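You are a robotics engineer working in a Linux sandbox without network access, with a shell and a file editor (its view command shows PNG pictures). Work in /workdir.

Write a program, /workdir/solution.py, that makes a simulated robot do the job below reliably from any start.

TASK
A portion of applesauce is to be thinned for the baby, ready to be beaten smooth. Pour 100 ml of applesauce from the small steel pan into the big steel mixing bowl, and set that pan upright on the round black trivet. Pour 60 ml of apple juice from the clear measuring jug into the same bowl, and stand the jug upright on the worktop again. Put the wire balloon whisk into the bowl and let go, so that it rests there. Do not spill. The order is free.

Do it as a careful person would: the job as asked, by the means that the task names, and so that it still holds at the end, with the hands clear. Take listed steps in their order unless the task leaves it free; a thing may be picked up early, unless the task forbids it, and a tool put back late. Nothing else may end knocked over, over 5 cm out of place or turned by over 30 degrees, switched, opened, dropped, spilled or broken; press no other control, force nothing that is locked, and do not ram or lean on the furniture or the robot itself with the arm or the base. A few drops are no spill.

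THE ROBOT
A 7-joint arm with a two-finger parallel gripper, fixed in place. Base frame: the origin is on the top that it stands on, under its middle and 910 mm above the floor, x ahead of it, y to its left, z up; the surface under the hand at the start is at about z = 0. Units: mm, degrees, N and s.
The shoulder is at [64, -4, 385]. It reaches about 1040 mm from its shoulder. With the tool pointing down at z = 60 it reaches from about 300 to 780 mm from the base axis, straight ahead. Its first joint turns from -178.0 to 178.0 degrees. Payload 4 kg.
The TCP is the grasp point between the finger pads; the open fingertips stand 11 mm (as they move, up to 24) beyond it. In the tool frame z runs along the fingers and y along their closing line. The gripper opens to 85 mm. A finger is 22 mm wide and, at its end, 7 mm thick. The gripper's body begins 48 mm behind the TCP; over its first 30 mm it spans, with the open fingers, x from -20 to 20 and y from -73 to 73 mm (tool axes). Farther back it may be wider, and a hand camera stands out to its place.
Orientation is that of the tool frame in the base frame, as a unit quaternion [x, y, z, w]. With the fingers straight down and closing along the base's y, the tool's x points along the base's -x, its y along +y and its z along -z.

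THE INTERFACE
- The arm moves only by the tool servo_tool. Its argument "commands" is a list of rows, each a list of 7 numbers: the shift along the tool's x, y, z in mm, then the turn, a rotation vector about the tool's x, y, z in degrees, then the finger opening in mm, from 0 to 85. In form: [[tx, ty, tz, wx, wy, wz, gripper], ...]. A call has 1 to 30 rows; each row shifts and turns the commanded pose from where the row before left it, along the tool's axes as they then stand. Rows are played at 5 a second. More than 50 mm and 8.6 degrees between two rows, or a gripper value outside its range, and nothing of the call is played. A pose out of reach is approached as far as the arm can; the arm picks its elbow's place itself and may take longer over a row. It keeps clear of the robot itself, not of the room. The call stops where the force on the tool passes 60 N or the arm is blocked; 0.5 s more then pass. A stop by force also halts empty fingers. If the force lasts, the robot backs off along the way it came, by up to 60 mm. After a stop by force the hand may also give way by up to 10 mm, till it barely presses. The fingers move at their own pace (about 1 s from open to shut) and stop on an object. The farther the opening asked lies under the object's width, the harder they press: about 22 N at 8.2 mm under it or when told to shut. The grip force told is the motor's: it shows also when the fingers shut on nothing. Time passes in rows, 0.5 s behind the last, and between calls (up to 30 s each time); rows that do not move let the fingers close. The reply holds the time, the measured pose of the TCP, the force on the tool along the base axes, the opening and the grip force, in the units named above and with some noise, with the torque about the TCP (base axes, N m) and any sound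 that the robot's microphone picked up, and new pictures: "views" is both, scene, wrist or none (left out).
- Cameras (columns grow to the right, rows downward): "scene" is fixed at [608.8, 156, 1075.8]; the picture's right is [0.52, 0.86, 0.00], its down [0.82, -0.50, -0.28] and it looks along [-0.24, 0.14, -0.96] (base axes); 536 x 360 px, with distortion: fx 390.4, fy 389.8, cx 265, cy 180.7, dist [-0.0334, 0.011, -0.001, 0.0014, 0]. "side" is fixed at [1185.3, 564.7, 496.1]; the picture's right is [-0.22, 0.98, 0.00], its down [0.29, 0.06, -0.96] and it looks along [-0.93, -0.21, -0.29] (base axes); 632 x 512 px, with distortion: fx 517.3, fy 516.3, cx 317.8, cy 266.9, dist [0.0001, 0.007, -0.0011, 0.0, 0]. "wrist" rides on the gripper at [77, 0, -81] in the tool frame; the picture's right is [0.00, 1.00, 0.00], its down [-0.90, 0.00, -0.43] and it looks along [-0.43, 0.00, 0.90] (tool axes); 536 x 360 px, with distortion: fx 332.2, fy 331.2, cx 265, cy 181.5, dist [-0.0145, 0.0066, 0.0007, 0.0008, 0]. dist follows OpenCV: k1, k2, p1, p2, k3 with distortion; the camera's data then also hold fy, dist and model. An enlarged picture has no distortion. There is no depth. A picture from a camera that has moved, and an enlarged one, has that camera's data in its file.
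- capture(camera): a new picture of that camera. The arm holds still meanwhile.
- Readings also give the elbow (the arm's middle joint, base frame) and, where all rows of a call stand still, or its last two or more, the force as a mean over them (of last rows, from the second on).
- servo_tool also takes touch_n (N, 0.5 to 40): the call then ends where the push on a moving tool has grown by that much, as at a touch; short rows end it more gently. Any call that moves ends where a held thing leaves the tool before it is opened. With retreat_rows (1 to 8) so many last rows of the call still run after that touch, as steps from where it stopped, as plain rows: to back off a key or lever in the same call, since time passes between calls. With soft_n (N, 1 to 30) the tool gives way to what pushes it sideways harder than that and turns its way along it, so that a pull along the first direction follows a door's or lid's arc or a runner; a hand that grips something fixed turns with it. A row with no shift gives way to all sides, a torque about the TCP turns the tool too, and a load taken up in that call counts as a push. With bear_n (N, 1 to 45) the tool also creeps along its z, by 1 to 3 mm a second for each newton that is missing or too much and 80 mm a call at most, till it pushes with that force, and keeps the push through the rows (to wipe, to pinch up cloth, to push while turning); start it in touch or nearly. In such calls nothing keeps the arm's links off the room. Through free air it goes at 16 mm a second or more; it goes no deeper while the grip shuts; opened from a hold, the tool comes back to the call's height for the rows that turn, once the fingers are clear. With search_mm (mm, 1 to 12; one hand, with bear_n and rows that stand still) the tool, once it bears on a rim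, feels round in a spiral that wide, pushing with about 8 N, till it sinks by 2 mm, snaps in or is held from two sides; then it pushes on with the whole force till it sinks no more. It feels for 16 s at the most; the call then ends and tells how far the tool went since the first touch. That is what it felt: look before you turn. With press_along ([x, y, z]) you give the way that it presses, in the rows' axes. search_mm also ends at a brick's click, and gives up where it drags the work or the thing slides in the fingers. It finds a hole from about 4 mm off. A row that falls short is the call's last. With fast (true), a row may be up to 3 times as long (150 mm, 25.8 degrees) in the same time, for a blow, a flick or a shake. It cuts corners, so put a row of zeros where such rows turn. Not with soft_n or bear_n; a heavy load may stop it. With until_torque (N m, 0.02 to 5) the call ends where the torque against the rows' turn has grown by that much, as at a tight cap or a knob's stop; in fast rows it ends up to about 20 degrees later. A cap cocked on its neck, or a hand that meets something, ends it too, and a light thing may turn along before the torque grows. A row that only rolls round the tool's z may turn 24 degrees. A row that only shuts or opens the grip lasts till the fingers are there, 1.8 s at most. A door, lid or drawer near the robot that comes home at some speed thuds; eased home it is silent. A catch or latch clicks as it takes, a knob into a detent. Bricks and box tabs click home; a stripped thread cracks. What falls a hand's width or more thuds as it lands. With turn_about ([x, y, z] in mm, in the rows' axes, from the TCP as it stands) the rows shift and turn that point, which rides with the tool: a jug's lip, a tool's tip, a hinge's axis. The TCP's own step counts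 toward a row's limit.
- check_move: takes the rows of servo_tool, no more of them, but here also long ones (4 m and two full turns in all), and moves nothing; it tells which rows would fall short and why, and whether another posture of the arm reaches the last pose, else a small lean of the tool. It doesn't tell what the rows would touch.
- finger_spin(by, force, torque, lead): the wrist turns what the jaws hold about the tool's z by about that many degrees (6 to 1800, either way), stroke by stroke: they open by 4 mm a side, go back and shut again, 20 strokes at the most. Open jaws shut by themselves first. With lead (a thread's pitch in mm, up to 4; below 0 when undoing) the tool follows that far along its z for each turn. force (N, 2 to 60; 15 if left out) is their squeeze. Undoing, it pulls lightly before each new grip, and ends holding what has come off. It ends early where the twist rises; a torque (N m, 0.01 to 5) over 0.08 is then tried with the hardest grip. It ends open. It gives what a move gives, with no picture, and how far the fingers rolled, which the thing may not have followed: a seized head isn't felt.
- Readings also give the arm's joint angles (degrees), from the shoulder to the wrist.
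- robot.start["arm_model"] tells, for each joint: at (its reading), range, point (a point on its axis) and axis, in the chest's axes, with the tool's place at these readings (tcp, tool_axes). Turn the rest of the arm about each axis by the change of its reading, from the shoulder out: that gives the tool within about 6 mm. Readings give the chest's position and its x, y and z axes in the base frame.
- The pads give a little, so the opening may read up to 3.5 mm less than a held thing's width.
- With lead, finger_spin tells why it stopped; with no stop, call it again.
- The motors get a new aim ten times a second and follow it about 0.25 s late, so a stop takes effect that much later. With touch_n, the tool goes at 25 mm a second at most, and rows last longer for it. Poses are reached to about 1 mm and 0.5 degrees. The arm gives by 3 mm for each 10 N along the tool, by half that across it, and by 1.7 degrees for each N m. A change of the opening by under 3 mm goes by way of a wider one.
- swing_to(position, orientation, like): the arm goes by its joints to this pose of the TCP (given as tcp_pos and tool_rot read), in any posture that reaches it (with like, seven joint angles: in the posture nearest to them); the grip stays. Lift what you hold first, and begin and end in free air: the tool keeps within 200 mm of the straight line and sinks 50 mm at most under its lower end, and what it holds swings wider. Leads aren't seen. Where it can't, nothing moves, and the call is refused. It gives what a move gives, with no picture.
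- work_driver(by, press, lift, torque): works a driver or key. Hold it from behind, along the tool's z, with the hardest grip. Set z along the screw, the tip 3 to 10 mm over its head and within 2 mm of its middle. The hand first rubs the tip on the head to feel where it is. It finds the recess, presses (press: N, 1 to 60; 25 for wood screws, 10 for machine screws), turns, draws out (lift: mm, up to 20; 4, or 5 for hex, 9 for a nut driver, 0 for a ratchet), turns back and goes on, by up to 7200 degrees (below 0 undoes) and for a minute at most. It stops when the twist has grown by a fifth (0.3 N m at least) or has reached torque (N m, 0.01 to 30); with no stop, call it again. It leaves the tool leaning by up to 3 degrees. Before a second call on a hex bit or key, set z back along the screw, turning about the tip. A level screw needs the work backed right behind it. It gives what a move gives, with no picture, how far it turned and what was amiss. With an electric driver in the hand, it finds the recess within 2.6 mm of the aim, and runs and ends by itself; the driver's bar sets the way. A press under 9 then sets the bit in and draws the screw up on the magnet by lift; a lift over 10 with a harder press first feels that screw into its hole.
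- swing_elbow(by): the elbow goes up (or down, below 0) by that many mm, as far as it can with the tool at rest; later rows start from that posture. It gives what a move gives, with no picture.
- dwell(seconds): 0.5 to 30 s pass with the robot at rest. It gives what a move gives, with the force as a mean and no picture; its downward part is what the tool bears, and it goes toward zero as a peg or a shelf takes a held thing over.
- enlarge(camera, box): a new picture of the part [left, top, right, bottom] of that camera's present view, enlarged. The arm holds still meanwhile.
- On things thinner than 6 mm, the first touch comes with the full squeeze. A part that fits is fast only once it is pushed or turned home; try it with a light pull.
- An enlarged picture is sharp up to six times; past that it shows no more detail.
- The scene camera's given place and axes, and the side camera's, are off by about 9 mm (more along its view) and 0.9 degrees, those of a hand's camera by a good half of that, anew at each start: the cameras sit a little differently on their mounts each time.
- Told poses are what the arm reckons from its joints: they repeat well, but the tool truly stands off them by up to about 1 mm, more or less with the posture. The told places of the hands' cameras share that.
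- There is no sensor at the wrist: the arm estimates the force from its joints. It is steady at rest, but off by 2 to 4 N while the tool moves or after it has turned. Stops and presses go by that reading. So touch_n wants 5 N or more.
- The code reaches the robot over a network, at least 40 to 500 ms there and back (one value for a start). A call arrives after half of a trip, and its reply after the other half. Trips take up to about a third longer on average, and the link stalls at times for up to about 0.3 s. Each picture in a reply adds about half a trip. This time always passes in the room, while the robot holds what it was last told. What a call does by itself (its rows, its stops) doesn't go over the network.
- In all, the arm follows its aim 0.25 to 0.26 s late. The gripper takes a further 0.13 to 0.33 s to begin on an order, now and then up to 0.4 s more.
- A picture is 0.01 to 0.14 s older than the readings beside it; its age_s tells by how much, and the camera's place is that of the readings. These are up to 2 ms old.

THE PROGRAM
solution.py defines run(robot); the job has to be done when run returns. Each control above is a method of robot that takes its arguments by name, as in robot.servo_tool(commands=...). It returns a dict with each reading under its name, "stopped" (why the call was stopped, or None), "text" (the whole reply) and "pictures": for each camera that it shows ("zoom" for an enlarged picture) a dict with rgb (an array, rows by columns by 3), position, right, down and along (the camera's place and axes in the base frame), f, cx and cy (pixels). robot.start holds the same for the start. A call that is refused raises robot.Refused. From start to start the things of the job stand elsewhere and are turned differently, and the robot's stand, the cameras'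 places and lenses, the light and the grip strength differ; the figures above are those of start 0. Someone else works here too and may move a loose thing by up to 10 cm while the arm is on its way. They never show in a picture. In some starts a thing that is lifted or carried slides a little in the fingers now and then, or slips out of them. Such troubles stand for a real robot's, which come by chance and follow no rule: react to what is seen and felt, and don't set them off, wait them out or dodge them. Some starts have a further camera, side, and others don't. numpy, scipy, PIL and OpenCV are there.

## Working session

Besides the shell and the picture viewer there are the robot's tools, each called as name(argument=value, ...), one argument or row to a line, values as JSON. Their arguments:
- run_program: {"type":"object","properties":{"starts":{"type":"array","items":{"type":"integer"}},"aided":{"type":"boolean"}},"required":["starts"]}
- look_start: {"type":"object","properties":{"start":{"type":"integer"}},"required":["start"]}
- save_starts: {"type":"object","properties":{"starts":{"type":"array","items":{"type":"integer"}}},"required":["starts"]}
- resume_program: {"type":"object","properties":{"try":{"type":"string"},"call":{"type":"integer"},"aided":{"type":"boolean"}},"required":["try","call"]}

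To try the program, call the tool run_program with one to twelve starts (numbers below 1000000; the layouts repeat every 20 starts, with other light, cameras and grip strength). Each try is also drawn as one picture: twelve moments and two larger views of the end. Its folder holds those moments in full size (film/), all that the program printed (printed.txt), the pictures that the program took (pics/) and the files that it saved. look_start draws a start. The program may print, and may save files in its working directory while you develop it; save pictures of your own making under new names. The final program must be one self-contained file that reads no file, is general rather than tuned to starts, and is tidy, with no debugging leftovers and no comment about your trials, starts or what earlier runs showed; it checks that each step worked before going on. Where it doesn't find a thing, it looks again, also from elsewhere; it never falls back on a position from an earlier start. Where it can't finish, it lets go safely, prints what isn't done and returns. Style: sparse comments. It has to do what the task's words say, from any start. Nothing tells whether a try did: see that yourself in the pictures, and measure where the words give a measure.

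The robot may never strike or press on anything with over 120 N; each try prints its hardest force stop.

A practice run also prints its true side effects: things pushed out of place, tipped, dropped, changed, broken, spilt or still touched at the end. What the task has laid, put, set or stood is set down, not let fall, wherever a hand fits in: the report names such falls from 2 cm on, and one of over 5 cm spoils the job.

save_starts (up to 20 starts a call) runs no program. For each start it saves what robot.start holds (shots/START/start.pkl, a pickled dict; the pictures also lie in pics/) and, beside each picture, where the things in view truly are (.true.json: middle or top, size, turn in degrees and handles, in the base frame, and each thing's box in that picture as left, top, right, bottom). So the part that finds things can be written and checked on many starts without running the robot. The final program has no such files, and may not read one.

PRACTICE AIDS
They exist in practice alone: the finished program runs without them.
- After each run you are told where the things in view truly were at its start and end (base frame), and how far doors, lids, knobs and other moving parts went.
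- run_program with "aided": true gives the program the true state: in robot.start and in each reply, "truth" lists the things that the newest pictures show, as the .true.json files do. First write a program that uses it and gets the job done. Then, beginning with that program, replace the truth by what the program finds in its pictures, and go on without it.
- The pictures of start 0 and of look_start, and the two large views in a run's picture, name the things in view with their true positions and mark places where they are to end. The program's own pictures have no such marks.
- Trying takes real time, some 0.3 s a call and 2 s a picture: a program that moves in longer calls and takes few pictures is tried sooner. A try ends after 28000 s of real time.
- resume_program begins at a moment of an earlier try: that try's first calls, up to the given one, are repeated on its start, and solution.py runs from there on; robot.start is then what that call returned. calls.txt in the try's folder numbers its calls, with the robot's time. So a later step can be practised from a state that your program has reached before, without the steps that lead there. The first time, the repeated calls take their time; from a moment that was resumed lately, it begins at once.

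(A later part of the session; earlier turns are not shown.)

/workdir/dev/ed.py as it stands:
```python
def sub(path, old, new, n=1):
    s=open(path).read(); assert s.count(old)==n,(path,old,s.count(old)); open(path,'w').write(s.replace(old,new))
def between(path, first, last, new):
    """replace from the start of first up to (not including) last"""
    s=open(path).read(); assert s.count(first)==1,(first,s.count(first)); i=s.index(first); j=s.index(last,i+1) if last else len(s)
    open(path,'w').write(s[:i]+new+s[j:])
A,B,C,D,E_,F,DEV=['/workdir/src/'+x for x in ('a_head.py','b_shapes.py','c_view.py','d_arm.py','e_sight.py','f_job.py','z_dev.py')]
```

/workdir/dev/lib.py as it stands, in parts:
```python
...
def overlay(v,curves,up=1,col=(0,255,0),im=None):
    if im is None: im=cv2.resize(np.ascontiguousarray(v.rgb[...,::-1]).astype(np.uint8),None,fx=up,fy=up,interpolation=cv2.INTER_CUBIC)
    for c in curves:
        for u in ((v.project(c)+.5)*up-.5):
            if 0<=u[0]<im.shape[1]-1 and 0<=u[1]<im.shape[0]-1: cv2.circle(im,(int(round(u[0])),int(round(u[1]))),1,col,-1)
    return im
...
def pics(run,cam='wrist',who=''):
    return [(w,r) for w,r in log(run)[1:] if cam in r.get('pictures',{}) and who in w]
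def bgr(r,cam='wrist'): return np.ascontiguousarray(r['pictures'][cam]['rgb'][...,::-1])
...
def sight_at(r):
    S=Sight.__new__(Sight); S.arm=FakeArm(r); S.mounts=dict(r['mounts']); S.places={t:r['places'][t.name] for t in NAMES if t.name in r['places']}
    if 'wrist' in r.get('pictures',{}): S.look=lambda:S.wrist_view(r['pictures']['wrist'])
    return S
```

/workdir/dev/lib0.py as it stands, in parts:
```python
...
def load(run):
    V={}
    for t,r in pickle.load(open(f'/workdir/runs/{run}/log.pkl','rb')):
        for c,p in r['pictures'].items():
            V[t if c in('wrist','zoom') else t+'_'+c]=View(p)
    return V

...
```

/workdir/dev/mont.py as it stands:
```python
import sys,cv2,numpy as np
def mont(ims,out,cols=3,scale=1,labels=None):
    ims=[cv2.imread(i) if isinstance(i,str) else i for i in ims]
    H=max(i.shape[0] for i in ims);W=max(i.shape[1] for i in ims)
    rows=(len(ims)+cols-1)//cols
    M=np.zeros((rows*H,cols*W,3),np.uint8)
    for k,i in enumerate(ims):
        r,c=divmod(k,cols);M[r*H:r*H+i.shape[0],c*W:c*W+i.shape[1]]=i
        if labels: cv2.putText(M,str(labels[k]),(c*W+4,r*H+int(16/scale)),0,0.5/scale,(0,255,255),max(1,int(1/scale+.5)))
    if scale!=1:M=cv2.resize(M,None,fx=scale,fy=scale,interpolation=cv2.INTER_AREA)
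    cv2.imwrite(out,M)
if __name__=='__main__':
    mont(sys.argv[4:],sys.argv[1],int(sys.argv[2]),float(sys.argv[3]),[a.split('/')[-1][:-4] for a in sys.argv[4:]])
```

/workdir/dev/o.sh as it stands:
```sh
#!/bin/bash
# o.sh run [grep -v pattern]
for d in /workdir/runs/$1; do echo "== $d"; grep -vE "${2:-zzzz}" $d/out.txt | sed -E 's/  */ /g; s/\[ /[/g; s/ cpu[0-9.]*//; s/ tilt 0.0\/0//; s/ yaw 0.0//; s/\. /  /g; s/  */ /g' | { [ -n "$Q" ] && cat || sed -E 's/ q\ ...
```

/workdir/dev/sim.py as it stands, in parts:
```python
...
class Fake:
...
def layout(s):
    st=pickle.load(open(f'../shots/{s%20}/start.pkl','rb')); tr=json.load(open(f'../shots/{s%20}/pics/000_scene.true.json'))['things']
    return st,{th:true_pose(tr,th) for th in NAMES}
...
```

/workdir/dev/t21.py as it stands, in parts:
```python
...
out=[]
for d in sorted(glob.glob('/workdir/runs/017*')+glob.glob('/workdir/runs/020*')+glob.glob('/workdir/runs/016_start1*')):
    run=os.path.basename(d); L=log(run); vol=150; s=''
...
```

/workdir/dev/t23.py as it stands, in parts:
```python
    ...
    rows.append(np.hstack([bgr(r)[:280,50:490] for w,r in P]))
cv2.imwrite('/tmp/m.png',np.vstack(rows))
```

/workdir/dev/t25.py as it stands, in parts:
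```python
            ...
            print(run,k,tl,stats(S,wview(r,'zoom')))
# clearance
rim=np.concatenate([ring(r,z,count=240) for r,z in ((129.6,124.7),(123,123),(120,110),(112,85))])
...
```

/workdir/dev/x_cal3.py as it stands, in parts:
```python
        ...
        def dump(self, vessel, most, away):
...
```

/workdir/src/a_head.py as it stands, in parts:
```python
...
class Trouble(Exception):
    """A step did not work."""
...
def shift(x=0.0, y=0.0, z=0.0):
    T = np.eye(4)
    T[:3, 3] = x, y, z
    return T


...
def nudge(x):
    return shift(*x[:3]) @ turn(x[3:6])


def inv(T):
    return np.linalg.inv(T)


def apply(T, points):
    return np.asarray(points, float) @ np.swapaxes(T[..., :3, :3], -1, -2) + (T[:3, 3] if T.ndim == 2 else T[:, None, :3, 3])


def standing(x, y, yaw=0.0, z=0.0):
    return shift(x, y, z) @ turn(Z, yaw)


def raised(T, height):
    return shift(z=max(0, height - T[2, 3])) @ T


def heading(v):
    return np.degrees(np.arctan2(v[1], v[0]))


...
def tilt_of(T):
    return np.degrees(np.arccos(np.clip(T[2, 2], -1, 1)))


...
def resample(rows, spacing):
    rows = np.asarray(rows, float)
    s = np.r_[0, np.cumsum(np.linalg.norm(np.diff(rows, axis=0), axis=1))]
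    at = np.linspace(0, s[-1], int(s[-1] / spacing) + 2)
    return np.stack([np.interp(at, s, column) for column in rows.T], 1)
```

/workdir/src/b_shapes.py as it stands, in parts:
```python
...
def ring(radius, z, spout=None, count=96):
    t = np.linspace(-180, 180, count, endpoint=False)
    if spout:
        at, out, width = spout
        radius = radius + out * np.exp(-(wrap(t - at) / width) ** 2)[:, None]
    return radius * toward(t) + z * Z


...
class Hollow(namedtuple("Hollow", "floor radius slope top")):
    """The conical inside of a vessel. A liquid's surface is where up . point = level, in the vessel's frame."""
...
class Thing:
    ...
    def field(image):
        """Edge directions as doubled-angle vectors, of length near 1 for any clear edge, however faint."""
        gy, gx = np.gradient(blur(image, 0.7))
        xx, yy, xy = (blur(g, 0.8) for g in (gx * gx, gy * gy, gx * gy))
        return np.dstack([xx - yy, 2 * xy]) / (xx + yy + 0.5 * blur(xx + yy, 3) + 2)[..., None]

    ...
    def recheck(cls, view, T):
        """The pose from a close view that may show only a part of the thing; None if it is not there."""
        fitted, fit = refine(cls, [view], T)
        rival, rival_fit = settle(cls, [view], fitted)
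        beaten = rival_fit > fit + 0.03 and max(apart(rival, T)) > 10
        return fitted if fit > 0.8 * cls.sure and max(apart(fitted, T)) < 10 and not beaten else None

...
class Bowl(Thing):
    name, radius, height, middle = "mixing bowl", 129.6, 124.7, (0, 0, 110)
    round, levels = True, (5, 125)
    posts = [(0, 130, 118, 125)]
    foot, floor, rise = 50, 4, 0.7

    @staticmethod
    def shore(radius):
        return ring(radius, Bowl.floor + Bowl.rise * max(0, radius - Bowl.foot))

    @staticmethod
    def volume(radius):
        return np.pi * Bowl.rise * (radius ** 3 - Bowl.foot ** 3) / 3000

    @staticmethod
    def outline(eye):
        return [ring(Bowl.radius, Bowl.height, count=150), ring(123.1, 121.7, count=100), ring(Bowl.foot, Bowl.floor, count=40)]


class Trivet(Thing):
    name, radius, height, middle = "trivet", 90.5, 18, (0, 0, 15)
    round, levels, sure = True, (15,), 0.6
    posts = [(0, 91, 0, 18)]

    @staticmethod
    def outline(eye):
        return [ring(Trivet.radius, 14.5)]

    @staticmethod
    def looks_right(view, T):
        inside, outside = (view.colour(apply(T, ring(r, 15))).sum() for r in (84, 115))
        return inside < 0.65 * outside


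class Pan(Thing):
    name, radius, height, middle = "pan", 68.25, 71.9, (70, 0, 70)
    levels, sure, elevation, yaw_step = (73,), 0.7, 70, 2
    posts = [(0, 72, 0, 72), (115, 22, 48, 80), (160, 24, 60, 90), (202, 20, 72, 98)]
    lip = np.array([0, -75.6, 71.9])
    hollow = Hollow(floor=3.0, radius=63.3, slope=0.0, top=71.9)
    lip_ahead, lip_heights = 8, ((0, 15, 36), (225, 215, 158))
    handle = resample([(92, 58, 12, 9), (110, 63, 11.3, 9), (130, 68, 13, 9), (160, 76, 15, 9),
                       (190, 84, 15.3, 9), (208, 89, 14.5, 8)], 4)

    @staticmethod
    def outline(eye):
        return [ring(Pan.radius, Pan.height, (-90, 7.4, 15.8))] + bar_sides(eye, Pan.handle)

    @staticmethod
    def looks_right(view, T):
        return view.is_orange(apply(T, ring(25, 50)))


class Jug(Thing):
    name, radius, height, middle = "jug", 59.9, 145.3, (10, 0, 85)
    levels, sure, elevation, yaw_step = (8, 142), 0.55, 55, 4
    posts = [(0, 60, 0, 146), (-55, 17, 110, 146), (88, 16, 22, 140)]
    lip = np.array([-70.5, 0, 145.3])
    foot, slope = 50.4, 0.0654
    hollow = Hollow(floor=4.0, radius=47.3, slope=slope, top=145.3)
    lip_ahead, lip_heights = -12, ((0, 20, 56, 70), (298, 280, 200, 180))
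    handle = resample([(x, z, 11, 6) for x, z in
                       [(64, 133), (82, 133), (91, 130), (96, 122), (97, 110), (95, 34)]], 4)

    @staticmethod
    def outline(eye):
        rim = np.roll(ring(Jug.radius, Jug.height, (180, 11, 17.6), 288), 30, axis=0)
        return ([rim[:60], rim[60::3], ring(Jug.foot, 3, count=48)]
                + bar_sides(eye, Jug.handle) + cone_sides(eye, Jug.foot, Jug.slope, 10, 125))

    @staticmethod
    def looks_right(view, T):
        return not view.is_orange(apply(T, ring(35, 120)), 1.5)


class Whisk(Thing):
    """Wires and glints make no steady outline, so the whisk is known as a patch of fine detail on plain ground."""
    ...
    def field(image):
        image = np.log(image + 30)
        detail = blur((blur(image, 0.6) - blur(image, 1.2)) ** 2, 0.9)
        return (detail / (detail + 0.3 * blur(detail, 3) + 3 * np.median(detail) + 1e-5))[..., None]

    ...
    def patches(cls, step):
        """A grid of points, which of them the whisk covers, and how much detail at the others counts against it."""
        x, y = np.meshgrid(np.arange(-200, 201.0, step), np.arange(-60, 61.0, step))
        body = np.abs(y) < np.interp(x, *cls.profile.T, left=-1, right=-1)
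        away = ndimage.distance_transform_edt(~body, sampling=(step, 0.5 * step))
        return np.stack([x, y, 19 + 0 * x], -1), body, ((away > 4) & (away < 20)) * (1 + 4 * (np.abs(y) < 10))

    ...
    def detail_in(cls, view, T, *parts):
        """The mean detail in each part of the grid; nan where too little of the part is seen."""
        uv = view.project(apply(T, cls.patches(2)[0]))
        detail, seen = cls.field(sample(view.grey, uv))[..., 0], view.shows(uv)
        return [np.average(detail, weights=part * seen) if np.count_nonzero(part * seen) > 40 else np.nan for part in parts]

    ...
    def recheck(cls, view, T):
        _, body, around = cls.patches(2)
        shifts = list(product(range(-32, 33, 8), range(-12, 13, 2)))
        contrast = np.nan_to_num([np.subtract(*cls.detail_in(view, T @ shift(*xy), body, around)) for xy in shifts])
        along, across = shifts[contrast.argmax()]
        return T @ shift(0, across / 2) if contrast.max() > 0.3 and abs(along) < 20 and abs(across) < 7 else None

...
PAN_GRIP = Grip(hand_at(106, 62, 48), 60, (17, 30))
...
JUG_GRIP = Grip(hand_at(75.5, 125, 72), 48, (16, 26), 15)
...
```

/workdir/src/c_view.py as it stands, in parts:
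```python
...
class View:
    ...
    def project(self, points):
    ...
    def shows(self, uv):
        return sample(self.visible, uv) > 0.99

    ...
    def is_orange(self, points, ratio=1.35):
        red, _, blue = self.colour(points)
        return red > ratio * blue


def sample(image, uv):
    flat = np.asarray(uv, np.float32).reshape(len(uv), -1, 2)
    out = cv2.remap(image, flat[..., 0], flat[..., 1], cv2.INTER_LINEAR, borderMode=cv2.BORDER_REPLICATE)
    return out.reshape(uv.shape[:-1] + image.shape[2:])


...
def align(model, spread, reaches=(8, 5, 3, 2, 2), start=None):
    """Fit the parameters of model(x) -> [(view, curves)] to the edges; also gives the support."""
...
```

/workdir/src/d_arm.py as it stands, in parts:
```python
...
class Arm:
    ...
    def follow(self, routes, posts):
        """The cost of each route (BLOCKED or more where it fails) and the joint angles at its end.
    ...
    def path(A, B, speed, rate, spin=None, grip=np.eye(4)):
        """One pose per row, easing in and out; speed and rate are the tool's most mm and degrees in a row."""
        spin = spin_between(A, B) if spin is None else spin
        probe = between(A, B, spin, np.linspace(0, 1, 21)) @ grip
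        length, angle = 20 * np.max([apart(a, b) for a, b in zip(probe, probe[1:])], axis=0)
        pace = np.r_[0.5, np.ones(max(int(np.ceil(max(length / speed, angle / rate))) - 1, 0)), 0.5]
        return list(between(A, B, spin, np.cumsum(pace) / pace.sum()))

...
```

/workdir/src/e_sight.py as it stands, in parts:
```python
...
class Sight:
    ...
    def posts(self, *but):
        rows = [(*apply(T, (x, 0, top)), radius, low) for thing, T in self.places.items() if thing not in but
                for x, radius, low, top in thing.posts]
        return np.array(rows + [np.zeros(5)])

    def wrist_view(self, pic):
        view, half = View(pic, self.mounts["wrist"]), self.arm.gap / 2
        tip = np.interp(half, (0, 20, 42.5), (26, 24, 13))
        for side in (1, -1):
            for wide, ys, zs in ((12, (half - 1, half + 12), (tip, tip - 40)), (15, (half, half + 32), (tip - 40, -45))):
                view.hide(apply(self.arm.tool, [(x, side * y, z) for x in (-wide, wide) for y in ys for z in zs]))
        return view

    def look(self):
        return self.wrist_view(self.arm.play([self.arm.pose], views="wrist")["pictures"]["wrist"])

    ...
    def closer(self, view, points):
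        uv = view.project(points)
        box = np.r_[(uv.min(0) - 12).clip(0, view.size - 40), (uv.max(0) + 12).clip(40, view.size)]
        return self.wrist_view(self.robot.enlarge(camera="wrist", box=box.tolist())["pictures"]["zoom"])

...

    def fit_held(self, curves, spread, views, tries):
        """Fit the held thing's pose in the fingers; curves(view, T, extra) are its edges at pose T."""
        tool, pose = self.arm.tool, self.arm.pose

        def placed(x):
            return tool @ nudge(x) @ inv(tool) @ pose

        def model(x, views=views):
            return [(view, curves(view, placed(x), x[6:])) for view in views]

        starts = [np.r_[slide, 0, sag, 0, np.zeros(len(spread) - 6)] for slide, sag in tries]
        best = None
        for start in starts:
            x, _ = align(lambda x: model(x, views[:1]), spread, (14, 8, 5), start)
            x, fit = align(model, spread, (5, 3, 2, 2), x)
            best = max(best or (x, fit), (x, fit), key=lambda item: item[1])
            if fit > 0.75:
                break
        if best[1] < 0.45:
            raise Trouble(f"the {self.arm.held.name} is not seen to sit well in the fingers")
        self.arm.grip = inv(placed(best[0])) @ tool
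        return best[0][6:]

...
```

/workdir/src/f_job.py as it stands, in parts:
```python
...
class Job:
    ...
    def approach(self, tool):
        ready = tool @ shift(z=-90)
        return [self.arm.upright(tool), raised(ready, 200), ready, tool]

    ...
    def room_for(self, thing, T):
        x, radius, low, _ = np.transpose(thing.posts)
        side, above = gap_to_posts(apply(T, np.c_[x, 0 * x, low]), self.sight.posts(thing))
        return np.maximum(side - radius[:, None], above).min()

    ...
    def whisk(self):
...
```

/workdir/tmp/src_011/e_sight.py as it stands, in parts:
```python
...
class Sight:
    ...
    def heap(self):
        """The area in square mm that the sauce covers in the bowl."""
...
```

```bash
cd /workdir/dev; cat > e1.py <<'E'
from ed import *
between(B,"    foot, floor, rise = 50, 4, 0.7\n","\n\nclass Trivet",'''    foot, floor, rise = 54.7, 5.2, 0.91

    @staticmethod
    def shore(radius):
        return ring(radius, Bowl.floor + Bowl.rise * max(0, radius - Bowl.foot))

    @staticmethod
    def volume(radius):
        return np.pi * Bowl.rise * (radius ** 3 - Bowl.foot ** 3) / 3000

    @staticmethod
    def outline(eye):
        return [ring(Bowl.radius, Bowl.height, count=150), ring(123.1, 121.7, count=100), ring(50, 4, count=40)]
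''')
sub(B,"    hollow = Hollow(floor=3.0, radius=63.3, slope=0.0, top=71.9)\n","")
sub(B,"-12, ((0, 20, 56, 70), (298, 280, 200, 180))","-22, ((0, 38, 52, 62, 74), (298, 245, 205, 180, 162))")
between(E_,"    def fit_held(","\0" and None,'''    def fit_held(self, curves, views, extra=()):
        """Fit how the held thing has slid and sagged between the pads, and further parameters with the spreads extra.

        curves(view, T, parameters) are its edges at pose T. Gives the pose as seen and the parameters.
        """
        tool, pose = self.arm.tool, self.arm.pose
        spread, best = [4, 1, 4, 1, 6, 1, *extra], (None, 0)

        def placed(x):
            return tool @ nudge(x) @ inv(tool) @ pose

        def model(x, views=views):
            return [(view, curves(view, placed(x), x[6:])) for view in views]

        for slide, sag in product((0, 6, 12), (0, -6, 6, -13, -20)):
            start = np.r_[-slide * tool[2, :3] * (1, 0, 1), sag * Y, np.zeros(len(extra))]
            x, _ = align(lambda x: model(x, views[:1]), spread, (14, 8, 5), start)
            best = max(best, align(model, spread, (5, 3, 2, 2), x), key=lambda item: item[1])
            if best[1] > 0.75:
                break
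        x, fit = best
        if fit < 0.45:
            raise Trouble(f"the {self.arm.held.name} is not seen to sit well in the fingers")
        self.arm.grip = inv(placed(x[:6] * (1, 0, 1, 0, 1, 0))) @ tool
        return placed(x), x[6:]

    def held_pan(self):
        self.fit_held(lambda view, T, _: Pan.curves(view, T), [self.look()])

    def held_jug(self, volume, measure=False):
        """Fit the jug's pose in the fingers from its rim and the juice's edge; a tipped jug's juice can be measured."""
        hollow, pose = Jug.hollow, self.arm.pose
        level = hollow.level(pose[2, :3], volume)
        wall = hollow.shore(pose[2, :3], level)[0]
        centre = (wall.min(0) + wall.max(0)) / 2
        centre += (level - pose[2, :3] @ centre) * pose[2, :3]
        rim, dry_floor = ring(Jug.radius, Jug.height, count=144)[28:-27], ring(47.5, hollow.floor, count=144)[42:-41]

        def curves(view, T, rise):
            wall, across = hollow.shore(T[2, :3], T[2, :3] @ centre + rise[0])
            return [apply(T, c) for c in [rim, wall] + measure * [dry_floor, across]]

        view = self.look()
        if not measure:
            return self.fit_held(curves, [view], [0.5])
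        close = self.closer(view, apply(pose, wall))
        T, rise = self.fit_held(curves, [view, close], [5])
        rises = rise + np.arange(-3, 3, 0.04)
        colours = np.median(sample(close.smooth, close.project([curves(close, T, [r])[-1] for r in rises])), 1)
        change = np.linalg.norm(ndimage.gaussian_filter1d(colours, 3, axis=0, order=1), axis=1)
        outermost = np.flatnonzero((change == ndimage.maximum_filter1d(change, 9)) & (change > 0.5 * change.max()))[-1]
        return hollow.volume(T[2, :3], T[2, :3] @ centre + rises[outermost])

    def sauce_in_bowl(self):
        """The sauce's volume from the width of its pool; None where it lies in an uneven heap."""
        bowl = self.places[Bowl]
        view = self.closer(self.look(), apply(bowl, ring(85, 20)))
        if not view.is_orange(apply(bowl, Bowl.shore(44))):
            return 0.0
        radii = np.arange(40, 90, 0.1)
        colours = sample(view.smooth, view.project(apply(bowl, [Bowl.shore(radius) for radius in radii])))
        orange = np.maximum.accumulate(colours[::-1] @ (1, 0, -1))[::-1]  # fills in the glints
        edge = radii[ndimage.gaussian_filter1d(orange, 4, axis=0, order=1).argmin(0)]
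        circle = least_squares(lambda x: ring(1, 1) @ x - edge, np.median(edge) * Z, loss="cauchy", f_scale=0.3)
        return Bowl.volume(circle.x[2]) if np.median(np.abs(circle.fun)) < 0.42 else None


''')
E
python3 e1.py; cat > t24.py <<'E'
from lib import *
D=pickle.load(open('/tmp/juice.pkl','rb'))
last=None
for run,r0,r,vol in D:
    if run!=last: print('\n'+run,end=''); last=run
    S=sight_at(r0); v=S.wrist_view(r['pictures']['zoom']); S.closer=lambda *a:v
    S.arm.grip=JUG_GRIP.tool
    t0=time.time(); new=S.held_jug(vol+8,True)
    print(f" | {vol:.0f}>{new:.1f} {tilt_of(S.arm.pose):.1f}/{[t.get('tilt') for t in r0['truth'] if 'jug' in t['name']][0]} {time.time()-t0:.0f}s",end='',flush=True)
E
python3 t24.py; sed -i 's/^# clearance/sys.exit()/' t25.py; python3 t25.py | awk '{print $1,$3,$7,$9,$15}' | paste - - -
```

```text
016_start1 | 142>141.1 56.2/55 0s | 102>102.0 55.9/56 0s | 87>86.8 55.4/55 0s | 84>83.4 55.6/55 0s
016_start11 | 153>151.5 55.7/55 0s | 119>119.4 54.6/54 0s | 101>100.2 55.1/55 0s | 92>90.9 54.8/54 0s
016_start13 | 151>150.6 55.4/55 0s | 117>116.9 54.7/54 0s | 101>100.5 55.0/55 0s | 88>87.3 54.9/54 0s
017_start102 | 151>150.8 54.9/54 0s | 111>110.8 55.7/55 0s | 94>92.8 56.3/56 0s
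017_start103 | 144>148.4 55.7/55 0s | 91>94.3 57.2/57 0s | 80>84.0 57.0/56 0s
017_start105 | 141>145.6 55.4/56 0s | 97>102.9 55.0/56 0s | 82>78.8 55.0/56 0s
017_start108 | 150>150.7 55.3/55 0s | 113>113.1 55.5/55 0s | 92>92.2 55.8/55 0s
017_start109 | 150>143.4 56.2/55 5s | 91>91.1 57.8/57 0s
017_start110 | 151>151.4 54.9/54 0s | 112>111.6 55.6/55 0s | 94>94.6 56.0/55 0s | 91>90.0 56.5/56 0s
017_start112 | 151>151.1 55.2/55 0s | 112>112.2 55.6/55 0s | 93>92.6 55.9/55 0s
017_start114 | 140>153.5 55.4/56 0s | 105>102.9 54.9/56 0s | 89>84.5 55.8/55 0s | 81>80.6 56.4/56 0s
017_start115 | 152>150.2 54.8/54 0s | 105>103.4 56.3/56 0s | 95>93.6 56.3/56 0s
017_start117 | 144>137.6 56.0/55 0s | 96>95.1 57.0/57 0s | 87>85.9 55.9/56 0s | 78>77.2 56.1/56 0s
017_start118 | 151>151.5 55.7/55 0s | 115>114.8 55.9/55 0s | 96>97.5 56.2/56 0s | 89>90.1 55.6/55 0s
017_start119 | 156>150.9 54.8/55 0s | 108>104.9 56.7/56 0s | 99>93.9 56.4/56 0s
020_start102 | 152>150.9 55.9/55 0s | 116>114.3 55.8/55 0s | 94>92.9 56.3/56 0s
020_start105 | 145>142.2 55.8/56 3s | 87>90.5 55.3/56 0s | 74>79.0 54.8/56 0s | 59>54.6 55.9/57 0s
020_start110 | 151>150.5 54.9/54 0s | 112>110.9 55.9/55 0s | 94>93.2 55.7/55 0s | 88>88.0 55.7/55 0s
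020_start114 | 143>147.3 55.3/56 0s | 80>72.1 56.3/56 0s | 63>55.8 56.6/56 0s | 49>43.1 56.4/56 0s | 41>35.9 56.5/56 0s
020_start117 | 152>150.6 55.1/55 0s | 115>114.8 56.2/56 0s | 101>101.8 56.0/56 0s
020_start118 | 152>151.9 55.1/55 0s | 118>117.4 56.0/55 0s | 104>104.5 56.3/56 0s017_start102 48 73 2.0 0.28	017_start102 51 55 1.4 1.04	017_start102 55 125 1.9 0.21
017_start103 49 78 0.9 0.16	017_start105 50 89 1.0 0.20	017_start108 49 86 1.3 0.22
017_start108 50 91 1.5 0.22	017_start109 48 74 1.4 0.26	017_start109 50 61 1.7 0.84
017_start109 55 122 1.5 0.29	017_start110 48 76 1.4 0.16	017_start110 51 62 1.1 0.89
017_start110 55 50 2.9 0.94	017_start112 49 86 1.4 0.24	017_start112 50 99 1.0 0.21
017_start114 48 74 1.8 0.25	017_start114 51 61 1.3 0.64	017_start114 55 45 3.3 0.94
017_start114 61 160 1.5 0.21	017_start115 49 85 1.8 0.28	017_start117 49 87 0.7 0.27
017_start117 50 94 1.2 0.23	017_start118 49 83 1.2 0.19	017_start118 50 71 1.2 1.00
017_start118 53 38 1.6 1.30	017_start118 59 146 1.0 0.17	017_start119 48 72 1.0 0.25
017_start119 52 108 1.1 0.17	018_start110 48 75 0.9 0.14	018_start117 48 78 1.1 0.22
018_start118 49 81 1.2 0.22	019_start114 48 73 1.4 0.23	019_start118 49 90 1.6 0.23
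019_start118 51 98 1.4 0.23	020_start110 47 62 0.9 0.16	020_start117 49 87 1.4 0.24
020_start118 52 102 1.4 0.21		
```

```bash
cd /workdir/dev; cat sim.py; cat all.sh
```

```text
# kinematic stand-in for the robot, with perception replaced by the truth
from lib import *
import io,contextlib
class Fake:
    class Refused(Exception): pass
    def __init__(s,st,W):
        s.start=st; s.ch=Chain(st); s.q=np.array(st['joint angles'],float)[None]; p,R,_,_=s.ch.forward(s.q); s.T=shift(*p[0]); s.T[:3,:3]=R[0]; s.t=0; s.gap=85; s.want=21; s.slack=99; s.Q=[]
    def rep(s):
        p,R,_,_=s.ch.forward(s.q)
        return {'tcp_pos':p[0],'tool_rot':Rot.from_matrix(R[0]).as_quat(),'joint angles':s.q[0],'finger_gap':s.gap,'grip_force':20,'stopped':None}
    def servo_tool(s,commands,**k):
        for r in commands:
            assert np.linalg.norm(r[:3])<=50 and np.linalg.norm(r[3:6])<=8.6, r
            s.T=s.T@nudge(np.array(r)); s.q,m,_=s.ch.inverse(s.q,s.T[None]); s.gap=r[6] or s.want; s.Q.append(s.q[0])
        s.t+=len(commands)/5+.8
        return s.rep()
    def swing_to(s,position,orientation,like):
        s.q=np.array(like,float)[None]; p,R,_,_=s.ch.forward(s.q); s.T=shift(*p[0]); s.T[:3,:3]=R[0]; s.t+=5
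        return s.rep()
def simulate(st,W,verbose=False):
    r=Fake(st,W); j=globals().get('make_job',Job)(r); S=j.sight; notes=[]
    S.survey=lambda:S.places.update(W)
    def find(th): S.look_at(th,apply(S.places[th],th.middle),0); S.places[th]=standing(*S.places[th][:2,3],heading(S.places[th][:,0]),S.footing(th,S.places[th])[2]); th is Jug and S.aim(apply(S.places[th],110*Z),86,300,0)
    S.find=find
    def calibrate_wrist():
        find(Trivet); t=W[Trivet][:3,3]; S.aim(t,78,320,0,0); S.aim(t+130*toward(heading(t-j.arm.base)-90),72,520,0,110)
    S.calibrate_wrist=calibrate_wrist
    S.calibrate_scene=S.held_pan=lambda *a:None
    class V: hide=lambda *a:None
    S.look=V
    S.watch=lambda th:0.; S.held_jug=lambda v,measure=False:v; S.sauce_in_bowl=lambda:100
    for th in NAMES: th.recheck=staticmethod(lambda v,T:T)
    import lib; lib.juice_standing=lambda v,T:150
    take=j.take
    def take2(th,g):
        r.want=np.mean(g.gaps); take(th,g); notes.append(f"{th.name[0].upper()}{np.degrees(np.arcsin(-g.tool[2,2])):.0f}@{heading(j.arm.pose[:,0]):.0f}"+(str(j.arm.q.round().astype(int)) if verbose else ''))
    j.take=take2
    lg=j.let_go
    def lg2(): notes.append(f"put{j.arm.pose[:2,3].round().astype(int) if j.arm.held is Jug else ''}@{heading(j.arm.pose[:,0]):.0f}"+(str(j.arm.q.round().astype(int)) if verbose else '')); lg()
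    j.let_go=lg2
    bb=j.bring_to_bowl
    def bb2(v,m): y=bb(v,m); notes.append(f'pour{y}'); return y
    j.bring_to_bowl=bb2
    o=io.StringIO()
    with contextlib.redirect_stdout(o):
        try: j.run()
        except Trouble as e: print('CRASH',e)
    bad=[l for l in o.getvalue().split('\n') if l and 'in the bowl:' not in l and not l.startswith('Done')]
    return f"{r.t:.0f}s J3max{np.abs(r.Q)[10:,2].max():.0f} "+' '.join(notes),bad
def layout(s):
    st=pickle.load(open(f'../shots/{s%20}/start.pkl','rb')); tr=json.load(open(f'../shots/{s%20}/pics/000_scene.true.json'))['things']
    return st,{th:true_pose(tr,th) for th in NAMES}
import os
if os.environ.get('X'): exec(open(os.environ['X']).read())
if __name__=='__main__':
    for s in (map(int,sys.argv[1:]) if sys.argv[1:] else range(20)):
        t=time.time(); print(s,*simulate(*layout(s),len(sys.argv) in (2,3,4)),round(time.time()-t))
export OMP_NUM_THREADS=1 OPENBLAS_NUM_THREADS=1; cd /workdir/dev
(python3 sim.py 0 1 2 3 4 5 6 7 8 9 > /tmp/a.txt & python3 sim.py 10 11 12 13 14 15 16 17 18 19 > /tmp/b.txt; wait); cat /tmp/a.txt /tmp/b.txt | sed 's/  */ /g' | cut -c1-250
```

```bash
cd /workdir/dev; cat > t28.py <<'E'
from sim import *
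for s in (3,13,16):
    st,W=layout(s); r=Fake(st,W); j=Job(r); j.places.update(W); arm=j.arm
    for yaw in (-120,-110,-100,-90,-80,-70):
        T=standing(*W[Trivet][:2,3],yaw,18); j.places[Pan]=T
        route=j.approach(T@PAN_GRIP.tool)+[raised(T,170)@PAN_GRIP.tool]
        print(s,yaw,[round(float(arm.follow([route[:k]],j.sight.posts(Pan))[0][0]),1) for k in range(2,6)], round(j.room_for(Pan,T)), route[1][:3,3],route[2][:3,3], arm.follow([route[:2]],j.sight.posts(Pan))[1].round())
E
python3 t28.py; sh o.sh 017_start115 | tail -32 | head -14; sh o.sh 017_start118 | tail -14
```

```text
3 -120 [1006.4, 1006.4, 1006.4, 1006.4] 0 [ 46.89 466.05 200.  ] [ 46.89 466.05 146.88] [[155.  50.  64. 134.  43. -16. -99.]]
3 -110 [1007.7, 1007.7, 1007.7, 1007.7] 0 [ 73.15 453.8  200.  ] [ 73.15 453.8  146.88] [[140.  42.  53. 141.  20. -28. -56.]]
3 -100 [1007.2, 1007.2, 1007.2, 1007.2] 0 [101.14 446.3  200.  ] [101.14 446.3  146.88] [[ 55.  40. -46. 141. -42. -46.  41.]]
3 -90 [1003.7, 1003.7, 1003.7, 1003.7] 0 [130.   443.78 200.  ] [130.   443.78 146.88] [[ 37.  44. -51. 141. -28. -38.  53.]]
3 -80 [2.7, 5.7, 1010.9, 1010.9] -4 [158.86 446.3  200.  ] [158.86 446.3  146.88] [[ 22.  49. -57. 137. -25. -26.  71.]]
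3 -70 [1.3, 5.9, 1010.8, 1010.8] -35 [186.85 453.8  200.  ] [186.85 453.8  146.88] [[ 14.  52. -58. 128. -41.  -9. 103.]]
13 -120 [1005.7, 1005.7, 1005.7, 1005.7] 0 [126.89 497.05 200.  ] [126.89 497.05 146.88] [[134.  45.  54. 132.  26. -20. -69.]]
13 -110 [1006.3, 1006.3, 1006.3, 1006.3] 0 [153.15 484.8  200.  ] [153.15 484.8  146.88] [[108.  35.  31. 136.  10. -29. -29.]]
13 -100 [2.1, 5.1, 1009.7, 1009.7] -5 [181.14 477.3  200.  ] [181.14 477.3  146.88] [[ 62.  34. -14. 136.  -3. -31.  13.]]
13 -90 [1.6, 1006.9, 1006.9, 1006.9] -35 [210.   474.78 200.  ] [210.   474.78 146.88] [[ 28.  44. -46. 132. -17. -24.  53.]]
13 -80 [0.9, 1005.5, 1005.5, 1005.5] -36 [238.86 477.3  200.  ] [238.86 477.3  146.88] [[ 16.  50. -53. 124. -32. -10.  87.]]
13 -70 [0.6, 1005.0, 1005.0, 1005.0] -44 [266.85 484.8  200.  ] [266.85 484.8  146.88] [[ 17.  49. -45. 114. -39.   9. 104.]]
16 -120 [1005.0, 1005.0, 1005.0, 1005.0] 0 [ 46.89 516.05 200.  ] [ 46.89 516.05 146.88] [[146.  48.  55. 125.  38.  -9. -91.]]
16 -110 [1005.8, 1005.8, 1005.8, 1005.8] 0 [ 73.15 503.8  200.  ] [ 73.15 503.8  146.88] [[135.  42.  49. 133.  21. -23. -57.]]
16 -100 [1006.1, 1006.1, 1006.1, 1006.1] 0 [101.14 496.3  200.  ] [101.14 496.3  146.88] [[102.  34.  18. 136.   6. -30. -17.]]
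16 -90 [1.8, 3.4, 1007.6, 1007.6] 0 [130.   493.78 200.  ] [130.   493.78 146.88] [[ 57.  36. -25. 134.  -7. -29.  24.]]
16 -80 [1.2, 2.7, 1007.1, 1007.1] -4 [158.86 496.3  200.  ] [158.86 496.3  146.88] [[ 31.  46. -49. 129. -21. -20.  63.]]
16 -70 [0.7, 4.7, 1009.2, 1009.2] -35 [186.85 503.8  200.  ] [186.85 503.8  146.88] [[ 23.  50. -51. 121. -35.  -5.  93.]]
 #147 t449 let_go
 #152 t465 find jug err [0.6 -1.3 0 ] yaw 0.2
 #154 t471 find mixing bowl err [1.1 -1 0 ]
 #156 t479 find whisk err [-4.9 -6.8 -0 ] yaw -2.0
 #159 t487 recheck whisk err [-2.9 -6.9 -0 ] yaw -2.0
whisk: the whisk is no longer where it was
 #166 t505 find mixing bowl err [1 -1 0.]
 #168 t513 find whisk err [-2.9 -8.9 0 ]
 #171 t522 recheck whisk err [-0.9 -8.9 0 ]
whisk: the whisk is no longer where it was
 #178 t540 find mixing bowl err [1 -1.2 0 ]
 #180 t548 find whisk err [-4.9 -6.9 -0 ] yaw -2.0
 #183 t556 recheck whisk err [-2.9 -7 -0 ] yaw -2.0
whisk: the whisk is no longer where it was
 #155 t372 let_go
 #160 t386 find jug err [0.4 1.1 0 ] yaw 0.3
 #162 t391 find mixing bowl err [1.8 -0.1 0 ]
 #164 t396 find whisk err [-1 -5 -0.] yaw -2.0
whisk: the whisk is no longer where it was
 #171 t414 find mixing bowl err [1.8 -0.4 0 ]
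 #173 t420 find whisk err [-1 -7 -0.] yaw -2.0
 #176 t427 recheck whisk err [-0 -7 -0.] yaw -2.0
 #178 t430 recheck whisk err [-0 -7 -0.] yaw -2.0
 #180 t435 take whisk pitch 78 err [-0 -7 -0.] yaw 1.0 gap 20.0 F 23.0
 #185 t444 watch mixing bowl 0.0 err [1.8 -0.4 0 ]
 !! #188 t452 whisk moved [340 437 108.] -121.0 -> [339 435 98.] -121.0 tilt 39
 #190 t456 let_go
end 193 463.1
```

```bash
cd /workdir/dev; cat > t29.py <<'E'
from lib import *
import os
ims=[];D=[]
for d in sorted(glob.glob('/workdir/runs/017*')+glob.glob('/workdir/runs/011*')):
    run=os.path.basename(d); s=''
    for w,r in pics(run,who='whisk>take>recheck')[:4]:
        S=sight_at(r); view=S.look(); T=S.places[Whisk]; cls=Whisk; D.append((run,r))
        _, body, around = cls.patches(2)
        shifts = list(product(range(-32, 33, 8), range(-12, 13, 2)))
        contrast = np.nan_to_num([np.subtract(*cls.detail_in(view, T @ shift(*xy), body, around)) for xy in shifts])
        s+=f' | {shifts[contrast.argmax()]} {contrast.max():.2f} {contrast[len(shifts)//2]:.2f}'
        if run in ('017_start115','017_start118','017_start112') and len([1 for x in D if x[0]==run])<3:
            o=np.r_[Whisk.profile,Whisk.profile[::-1]*(1,-1)]; o=resample(np.c_[o,19+0*o[:,0]],6)
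            ims.append(np.vstack([overlay(view,[apply(T,o)]),cv2.resize(np.uint8(255*cls.field(sample(view.grey,view.project(apply(T,cls.patches(2)[0]))))*view.shows(view.project(apply(T,cls.patches(2)[0])))[...,None]).repeat(3,2),(536,160))]))
    print(run,s)
pickle.dump(D,open('/tmp/whisk.pkl','wb'))
cv2.imwrite('/tmp/m.png',np.vstack([np.hstack(ims[0::2]),np.hstack(ims[1::2])]))
E
python3 t29.py
```

```text
011_start0  | (0, 0) 0.54 0.54 | (-8, -2) 0.51 0.49 | (0, 2) 0.56 0.56 | (-8, 0) 0.50 0.50
011_start4  | (0, 0) 0.48 0.48 | (-16, 0) 0.46 0.45
011_start5 
011_start7  | (0, 2) 0.49 0.47 | (-8, 0) 0.46 0.45
017_start102  | (16, 2) 0.41 0.37 | (-16, 0) 0.42 0.41
017_start103  | (0, 0) 0.52 0.52 | (-8, 0) 0.48 0.48
017_start105  | (-8, -2) 0.53 0.52 | (0, 0) 0.49 0.49
017_start108  | (-8, 2) 0.49 0.46 | (-16, 0) 0.41 0.39
017_start109  | (16, 0) 0.50 0.44 | (-8, 0) 0.42 0.41
017_start110  | (16, 2) 0.40 0.33 | (-8, 2) 0.36 0.34
017_start112  | (0, 2) 0.57 0.57 | (0, 0) 0.54 0.54
017_start114  | (16, 2) 0.44 0.39 | (-8, 2) 0.46 0.45
017_start115  | (-8, 4) 0.34 0.30 | (0, 2) 0.28 0.26 | (-16, 4) 0.36 0.33 | (-16, 2) 0.29 0.27
017_start117  | (0, 2) 0.55 0.53 | (-8, 0) 0.49 0.48
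017_start118  | (24, 2) 0.44 0.35 | (16, 2) 0.44 0.36 | (-16, 0) 0.42 0.41
017_start119  | (-8, 0) 0.52 0.51 | (-8, 0) 0.43 0.41 | (-8, 0) 0.46 0.45 | (-8, 0) 0.40 0.39
```

View /tmp/m.png

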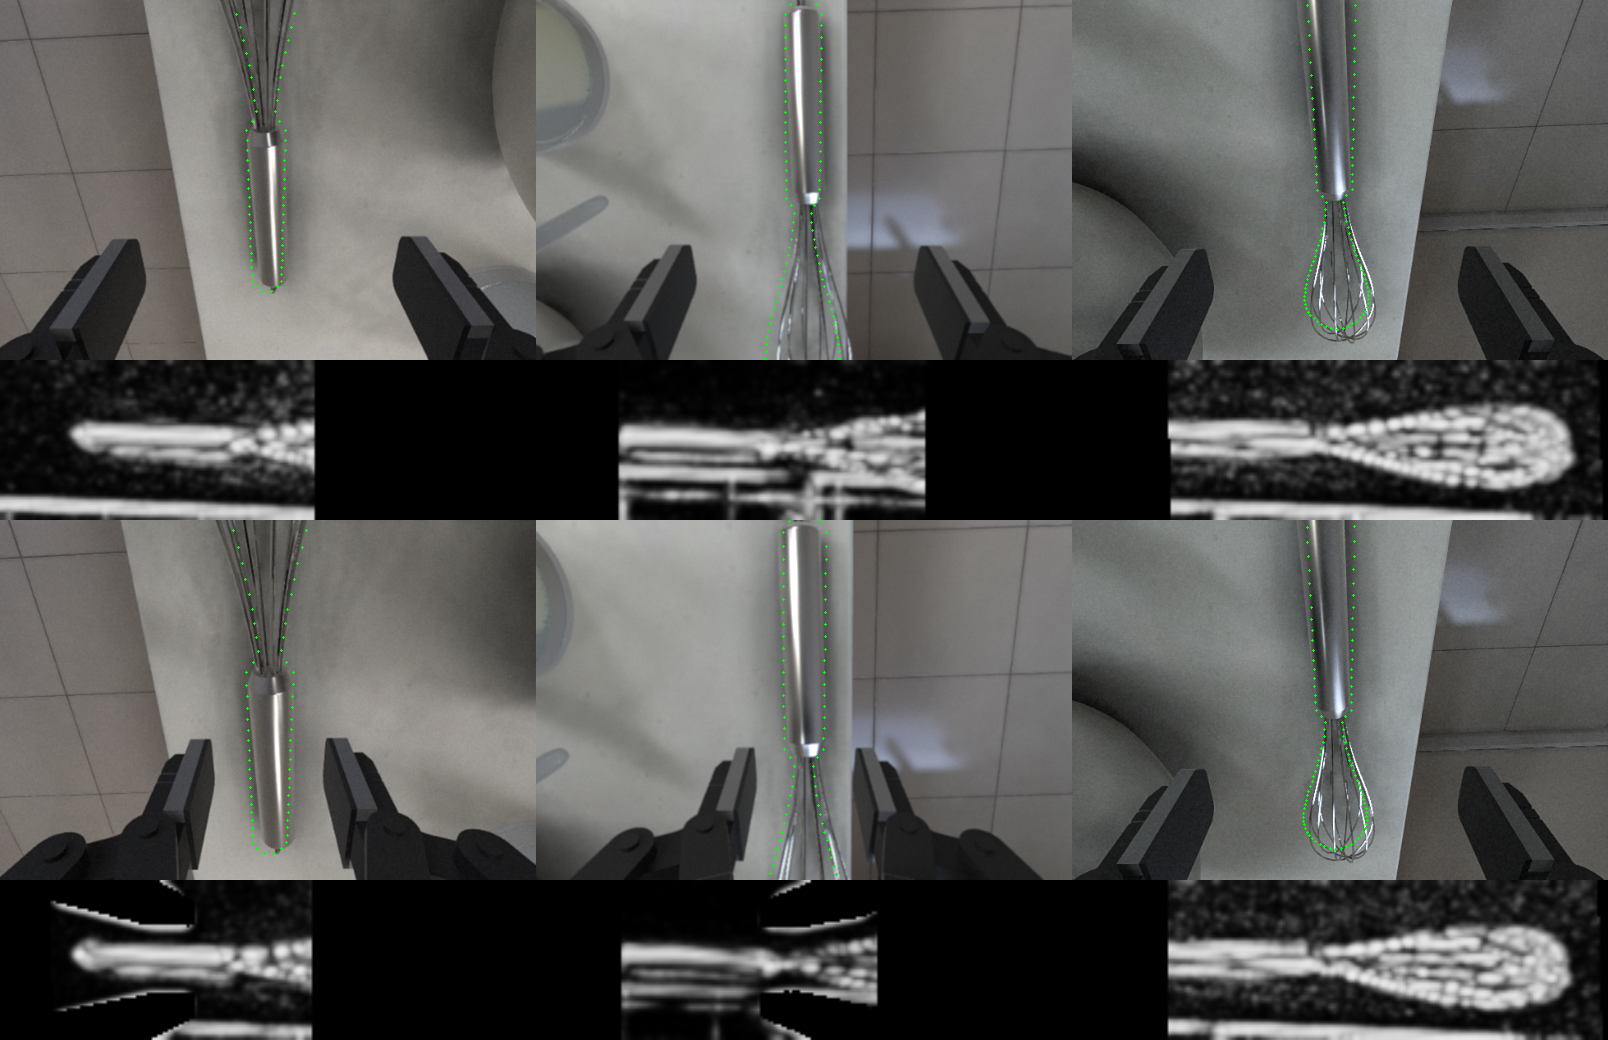

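```bash
cd /workdir/dev; cat > e2.py <<'E'
from ed import *
between(B,"        shifts = list(product(range(-32, 33, 8), range(-12, 13, 2)))","\n    @staticmethod\n    def looks_right",'''        shifts = np.array(list(product(range(-40, 41, 8), range(-14, 15, 2))))
        contrast = np.nan_to_num([np.subtract(*cls.detail_in(view, T @ shift(*xy), body, around)) for xy in shifts])
        near = contrast * (np.abs(shifts) <= (8, 6)).all(1)
        return T @ shift(0, shifts[near.argmax(), 1] / 2) if near.max() > max(0.2, 0.85 * contrast.max()) else None
''')
E
python3 e2.py; cat > t30.py <<'E'
from lib import *
import os
D=pickle.load(open('/tmp/whisk.pkl','rb'))
for d in ((0,0,0),(20,0,0),(-20,0,0),(40,0,0),(-40,0,0),(70,0,0),(-70,0,0),(0,10,0),(0,-15,0),(0,40,0),(0,-60,0),(0,60,0),(10,0,15)):
    print(d,''.join('.' if Whisk.recheck(sight_at(r).look(),r['places']['whisk']@standing(*d)) is None else 'Y' for run,r in D))
ims=[]
for d in sorted(glob.glob('/workdir/runs/017*')):
    for w,r in pics(os.path.basename(d),who='whisk>look'):
        ims.append(bgr(r)); t=[t for t in r['truth'] if t['name']=='whisk'][0]; b=r['places']['mixing bowl'][:3,3]
        print(d[-3:],t,apply(inv(standing(*b[:2],t['yaw'])),t['centre']),heading(r['places']['whisk'][:,0]).round())
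ims+= [0*ims[0]]*(12-len(ims))
cv2.imwrite('/tmp/m.png',np.vstack([np.hstack(ims[k:k+4]) for k in (0,4,8)]))
E
python3 t30.py
```

```text
(0, 0, 0) YYYYYYYYYYYYYYYYYYYYYYYYYYYYYYYYYYYYY
(20, 0, 0) YYYYYYYYYYYY.YY.YYY.YYYYYY..YYYYYYYYY
(-20, 0, 0) YYYYYYYY.YYYYYYY.Y.YYY.YYYYYYY..YYYYY
(40, 0, 0) ..............................YY....Y
(-40, 0, 0) .Y.Y.YYYYY.Y.YYY.Y.Y...YYYYY.Y..Y.YYY
(70, 0, 0) .....................................
(-70, 0, 0) ......Y........Y.....Y...Y.Y........Y
(0, 10, 0) ..YYY.YYYYY...Y.YYYYYYYYYYYYY.YYYY...
(0, -15, 0) .....................................
(0, 40, 0) ...................................Y.
(0, -60, 0) .....................................
(0, 60, 0) .YYY.YYY..YY.YY.....YY......YY....Y..
(10, 0, 15) ....YY....Y.YY....Y..................
102 {'name': 'whisk', 'centre': [340.0, 435.0, 98.0], 'size': [289.0, 56.0, 53.0], 'yaw': -122.0, 'tilt': 39, 'foot_top_z': [-14.0, 210.0], 'handles': [[375.0, 496.0, 138.0]]} [-52.93   0.53  98.  ] -120.0
103 {'name': 'whisk', 'centre': [326.0, 441.0, 97.0], 'size': [289.0, 56.0, 53.0], 'yaw': -108.0, 'tilt': 39, 'foot_top_z': [-15.0, 210.0], 'handles': [[345.0, 509.0, 138.0]]} [-52.81  -0.92  97.  ] -105.0
105 {'name': 'whisk', 'centre': [327.0, 441.0, 98.0], 'size': [289.0, 56.0, 53.0], 'yaw': -107.0, 'tilt': 39, 'foot_top_z': [-15.0, 210.0], 'handles': [[345.0, 509.0, 138.0]]} [-53.93   1.91  98.  ] -105.0
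108 {'name': 'whisk', 'centre': [338.0, 486.0, 98.0], 'size': [289.0, 56.0, 53.0], 'yaw': -121.0, 'tilt': 39, 'foot_top_z': [-13.0, 209.0], 'handles': [[372.0, 548.0, 138.0]]} [-52.34  -0.14  98.  ] -120.0
109 {'name': 'whisk', 'centre': [338.0, 436.0, 98.0], 'size': [289.0, 56.0, 53.0], 'yaw': -122.0, 'tilt': 39, 'foot_top_z': [-14.0, 210.0], 'handles': [[373.0, 497.0, 138.0]]} [-53.47  -1.4   98.  ] -120.0
110 {'name': 'whisk', 'centre': [339.0, 435.0, 98.0], 'size': [289.0, 56.0, 53.0], 'yaw': -121.0, 'tilt': 39, 'foot_top_z': [-14.0, 209.0], 'handles': [[373.0, 497.0, 138.0]]} [-52.15   0.07  98.  ] -120.0
112 {'name': 'whisk', 'centre': [324.0, 491.0, 98.0], 'size': [289.0, 56.0, 53.0], 'yaw': -105.0, 'tilt': 40, 'foot_top_z': [-16.0, 212.0], 'handles': [[343.0, 559.0, 138.0]]} [-53.    -0.34  98.  ] -105.0
114 {'name': 'whisk', 'centre': [338.0, 435.0, 98.0], 'size': [289.0, 56.0, 53.0], 'yaw': -121.0, 'tilt': 38, 'foot_top_z': [-12.0, 209.0], 'handles': [[373.0, 497.0, 138.0]]} [-53.37   0.01  98.  ] -120.0
117 {'name': 'whisk', 'centre': [327.0, 441.0, 98.0], 'size': [289.0, 56.0, 53.0], 'yaw': -107.0, 'tilt': 39, 'foot_top_z': [-15.0, 210.0], 'handles': [[345.0, 509.0, 138.0]]} [-54.49   1.11  98.  ] -105.0
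118 {'name': 'whisk', 'centre': [339.0, 435.0, 98.0], 'size': [289.0, 56.0, 53.0], 'yaw': -121.0, 'tilt': 39, 'foot_top_z': [-14.0, 209.0], 'handles': [[374.0, 497.0, 138.0]]} [-52.88  -0.07  98.  ] -120.0
119 {'name': 'whisk', 'centre': [344.0, 484.0, 96.0], 'size': [289.0, 56.0, 53.0], 'yaw': -125.0, 'tilt': 58, 'foot_top_z': [-22.0, 213.0], 'handles': [[375.0, 546.0, 138.0]]} [-54.95   2.21  96.  ] -120.0
```

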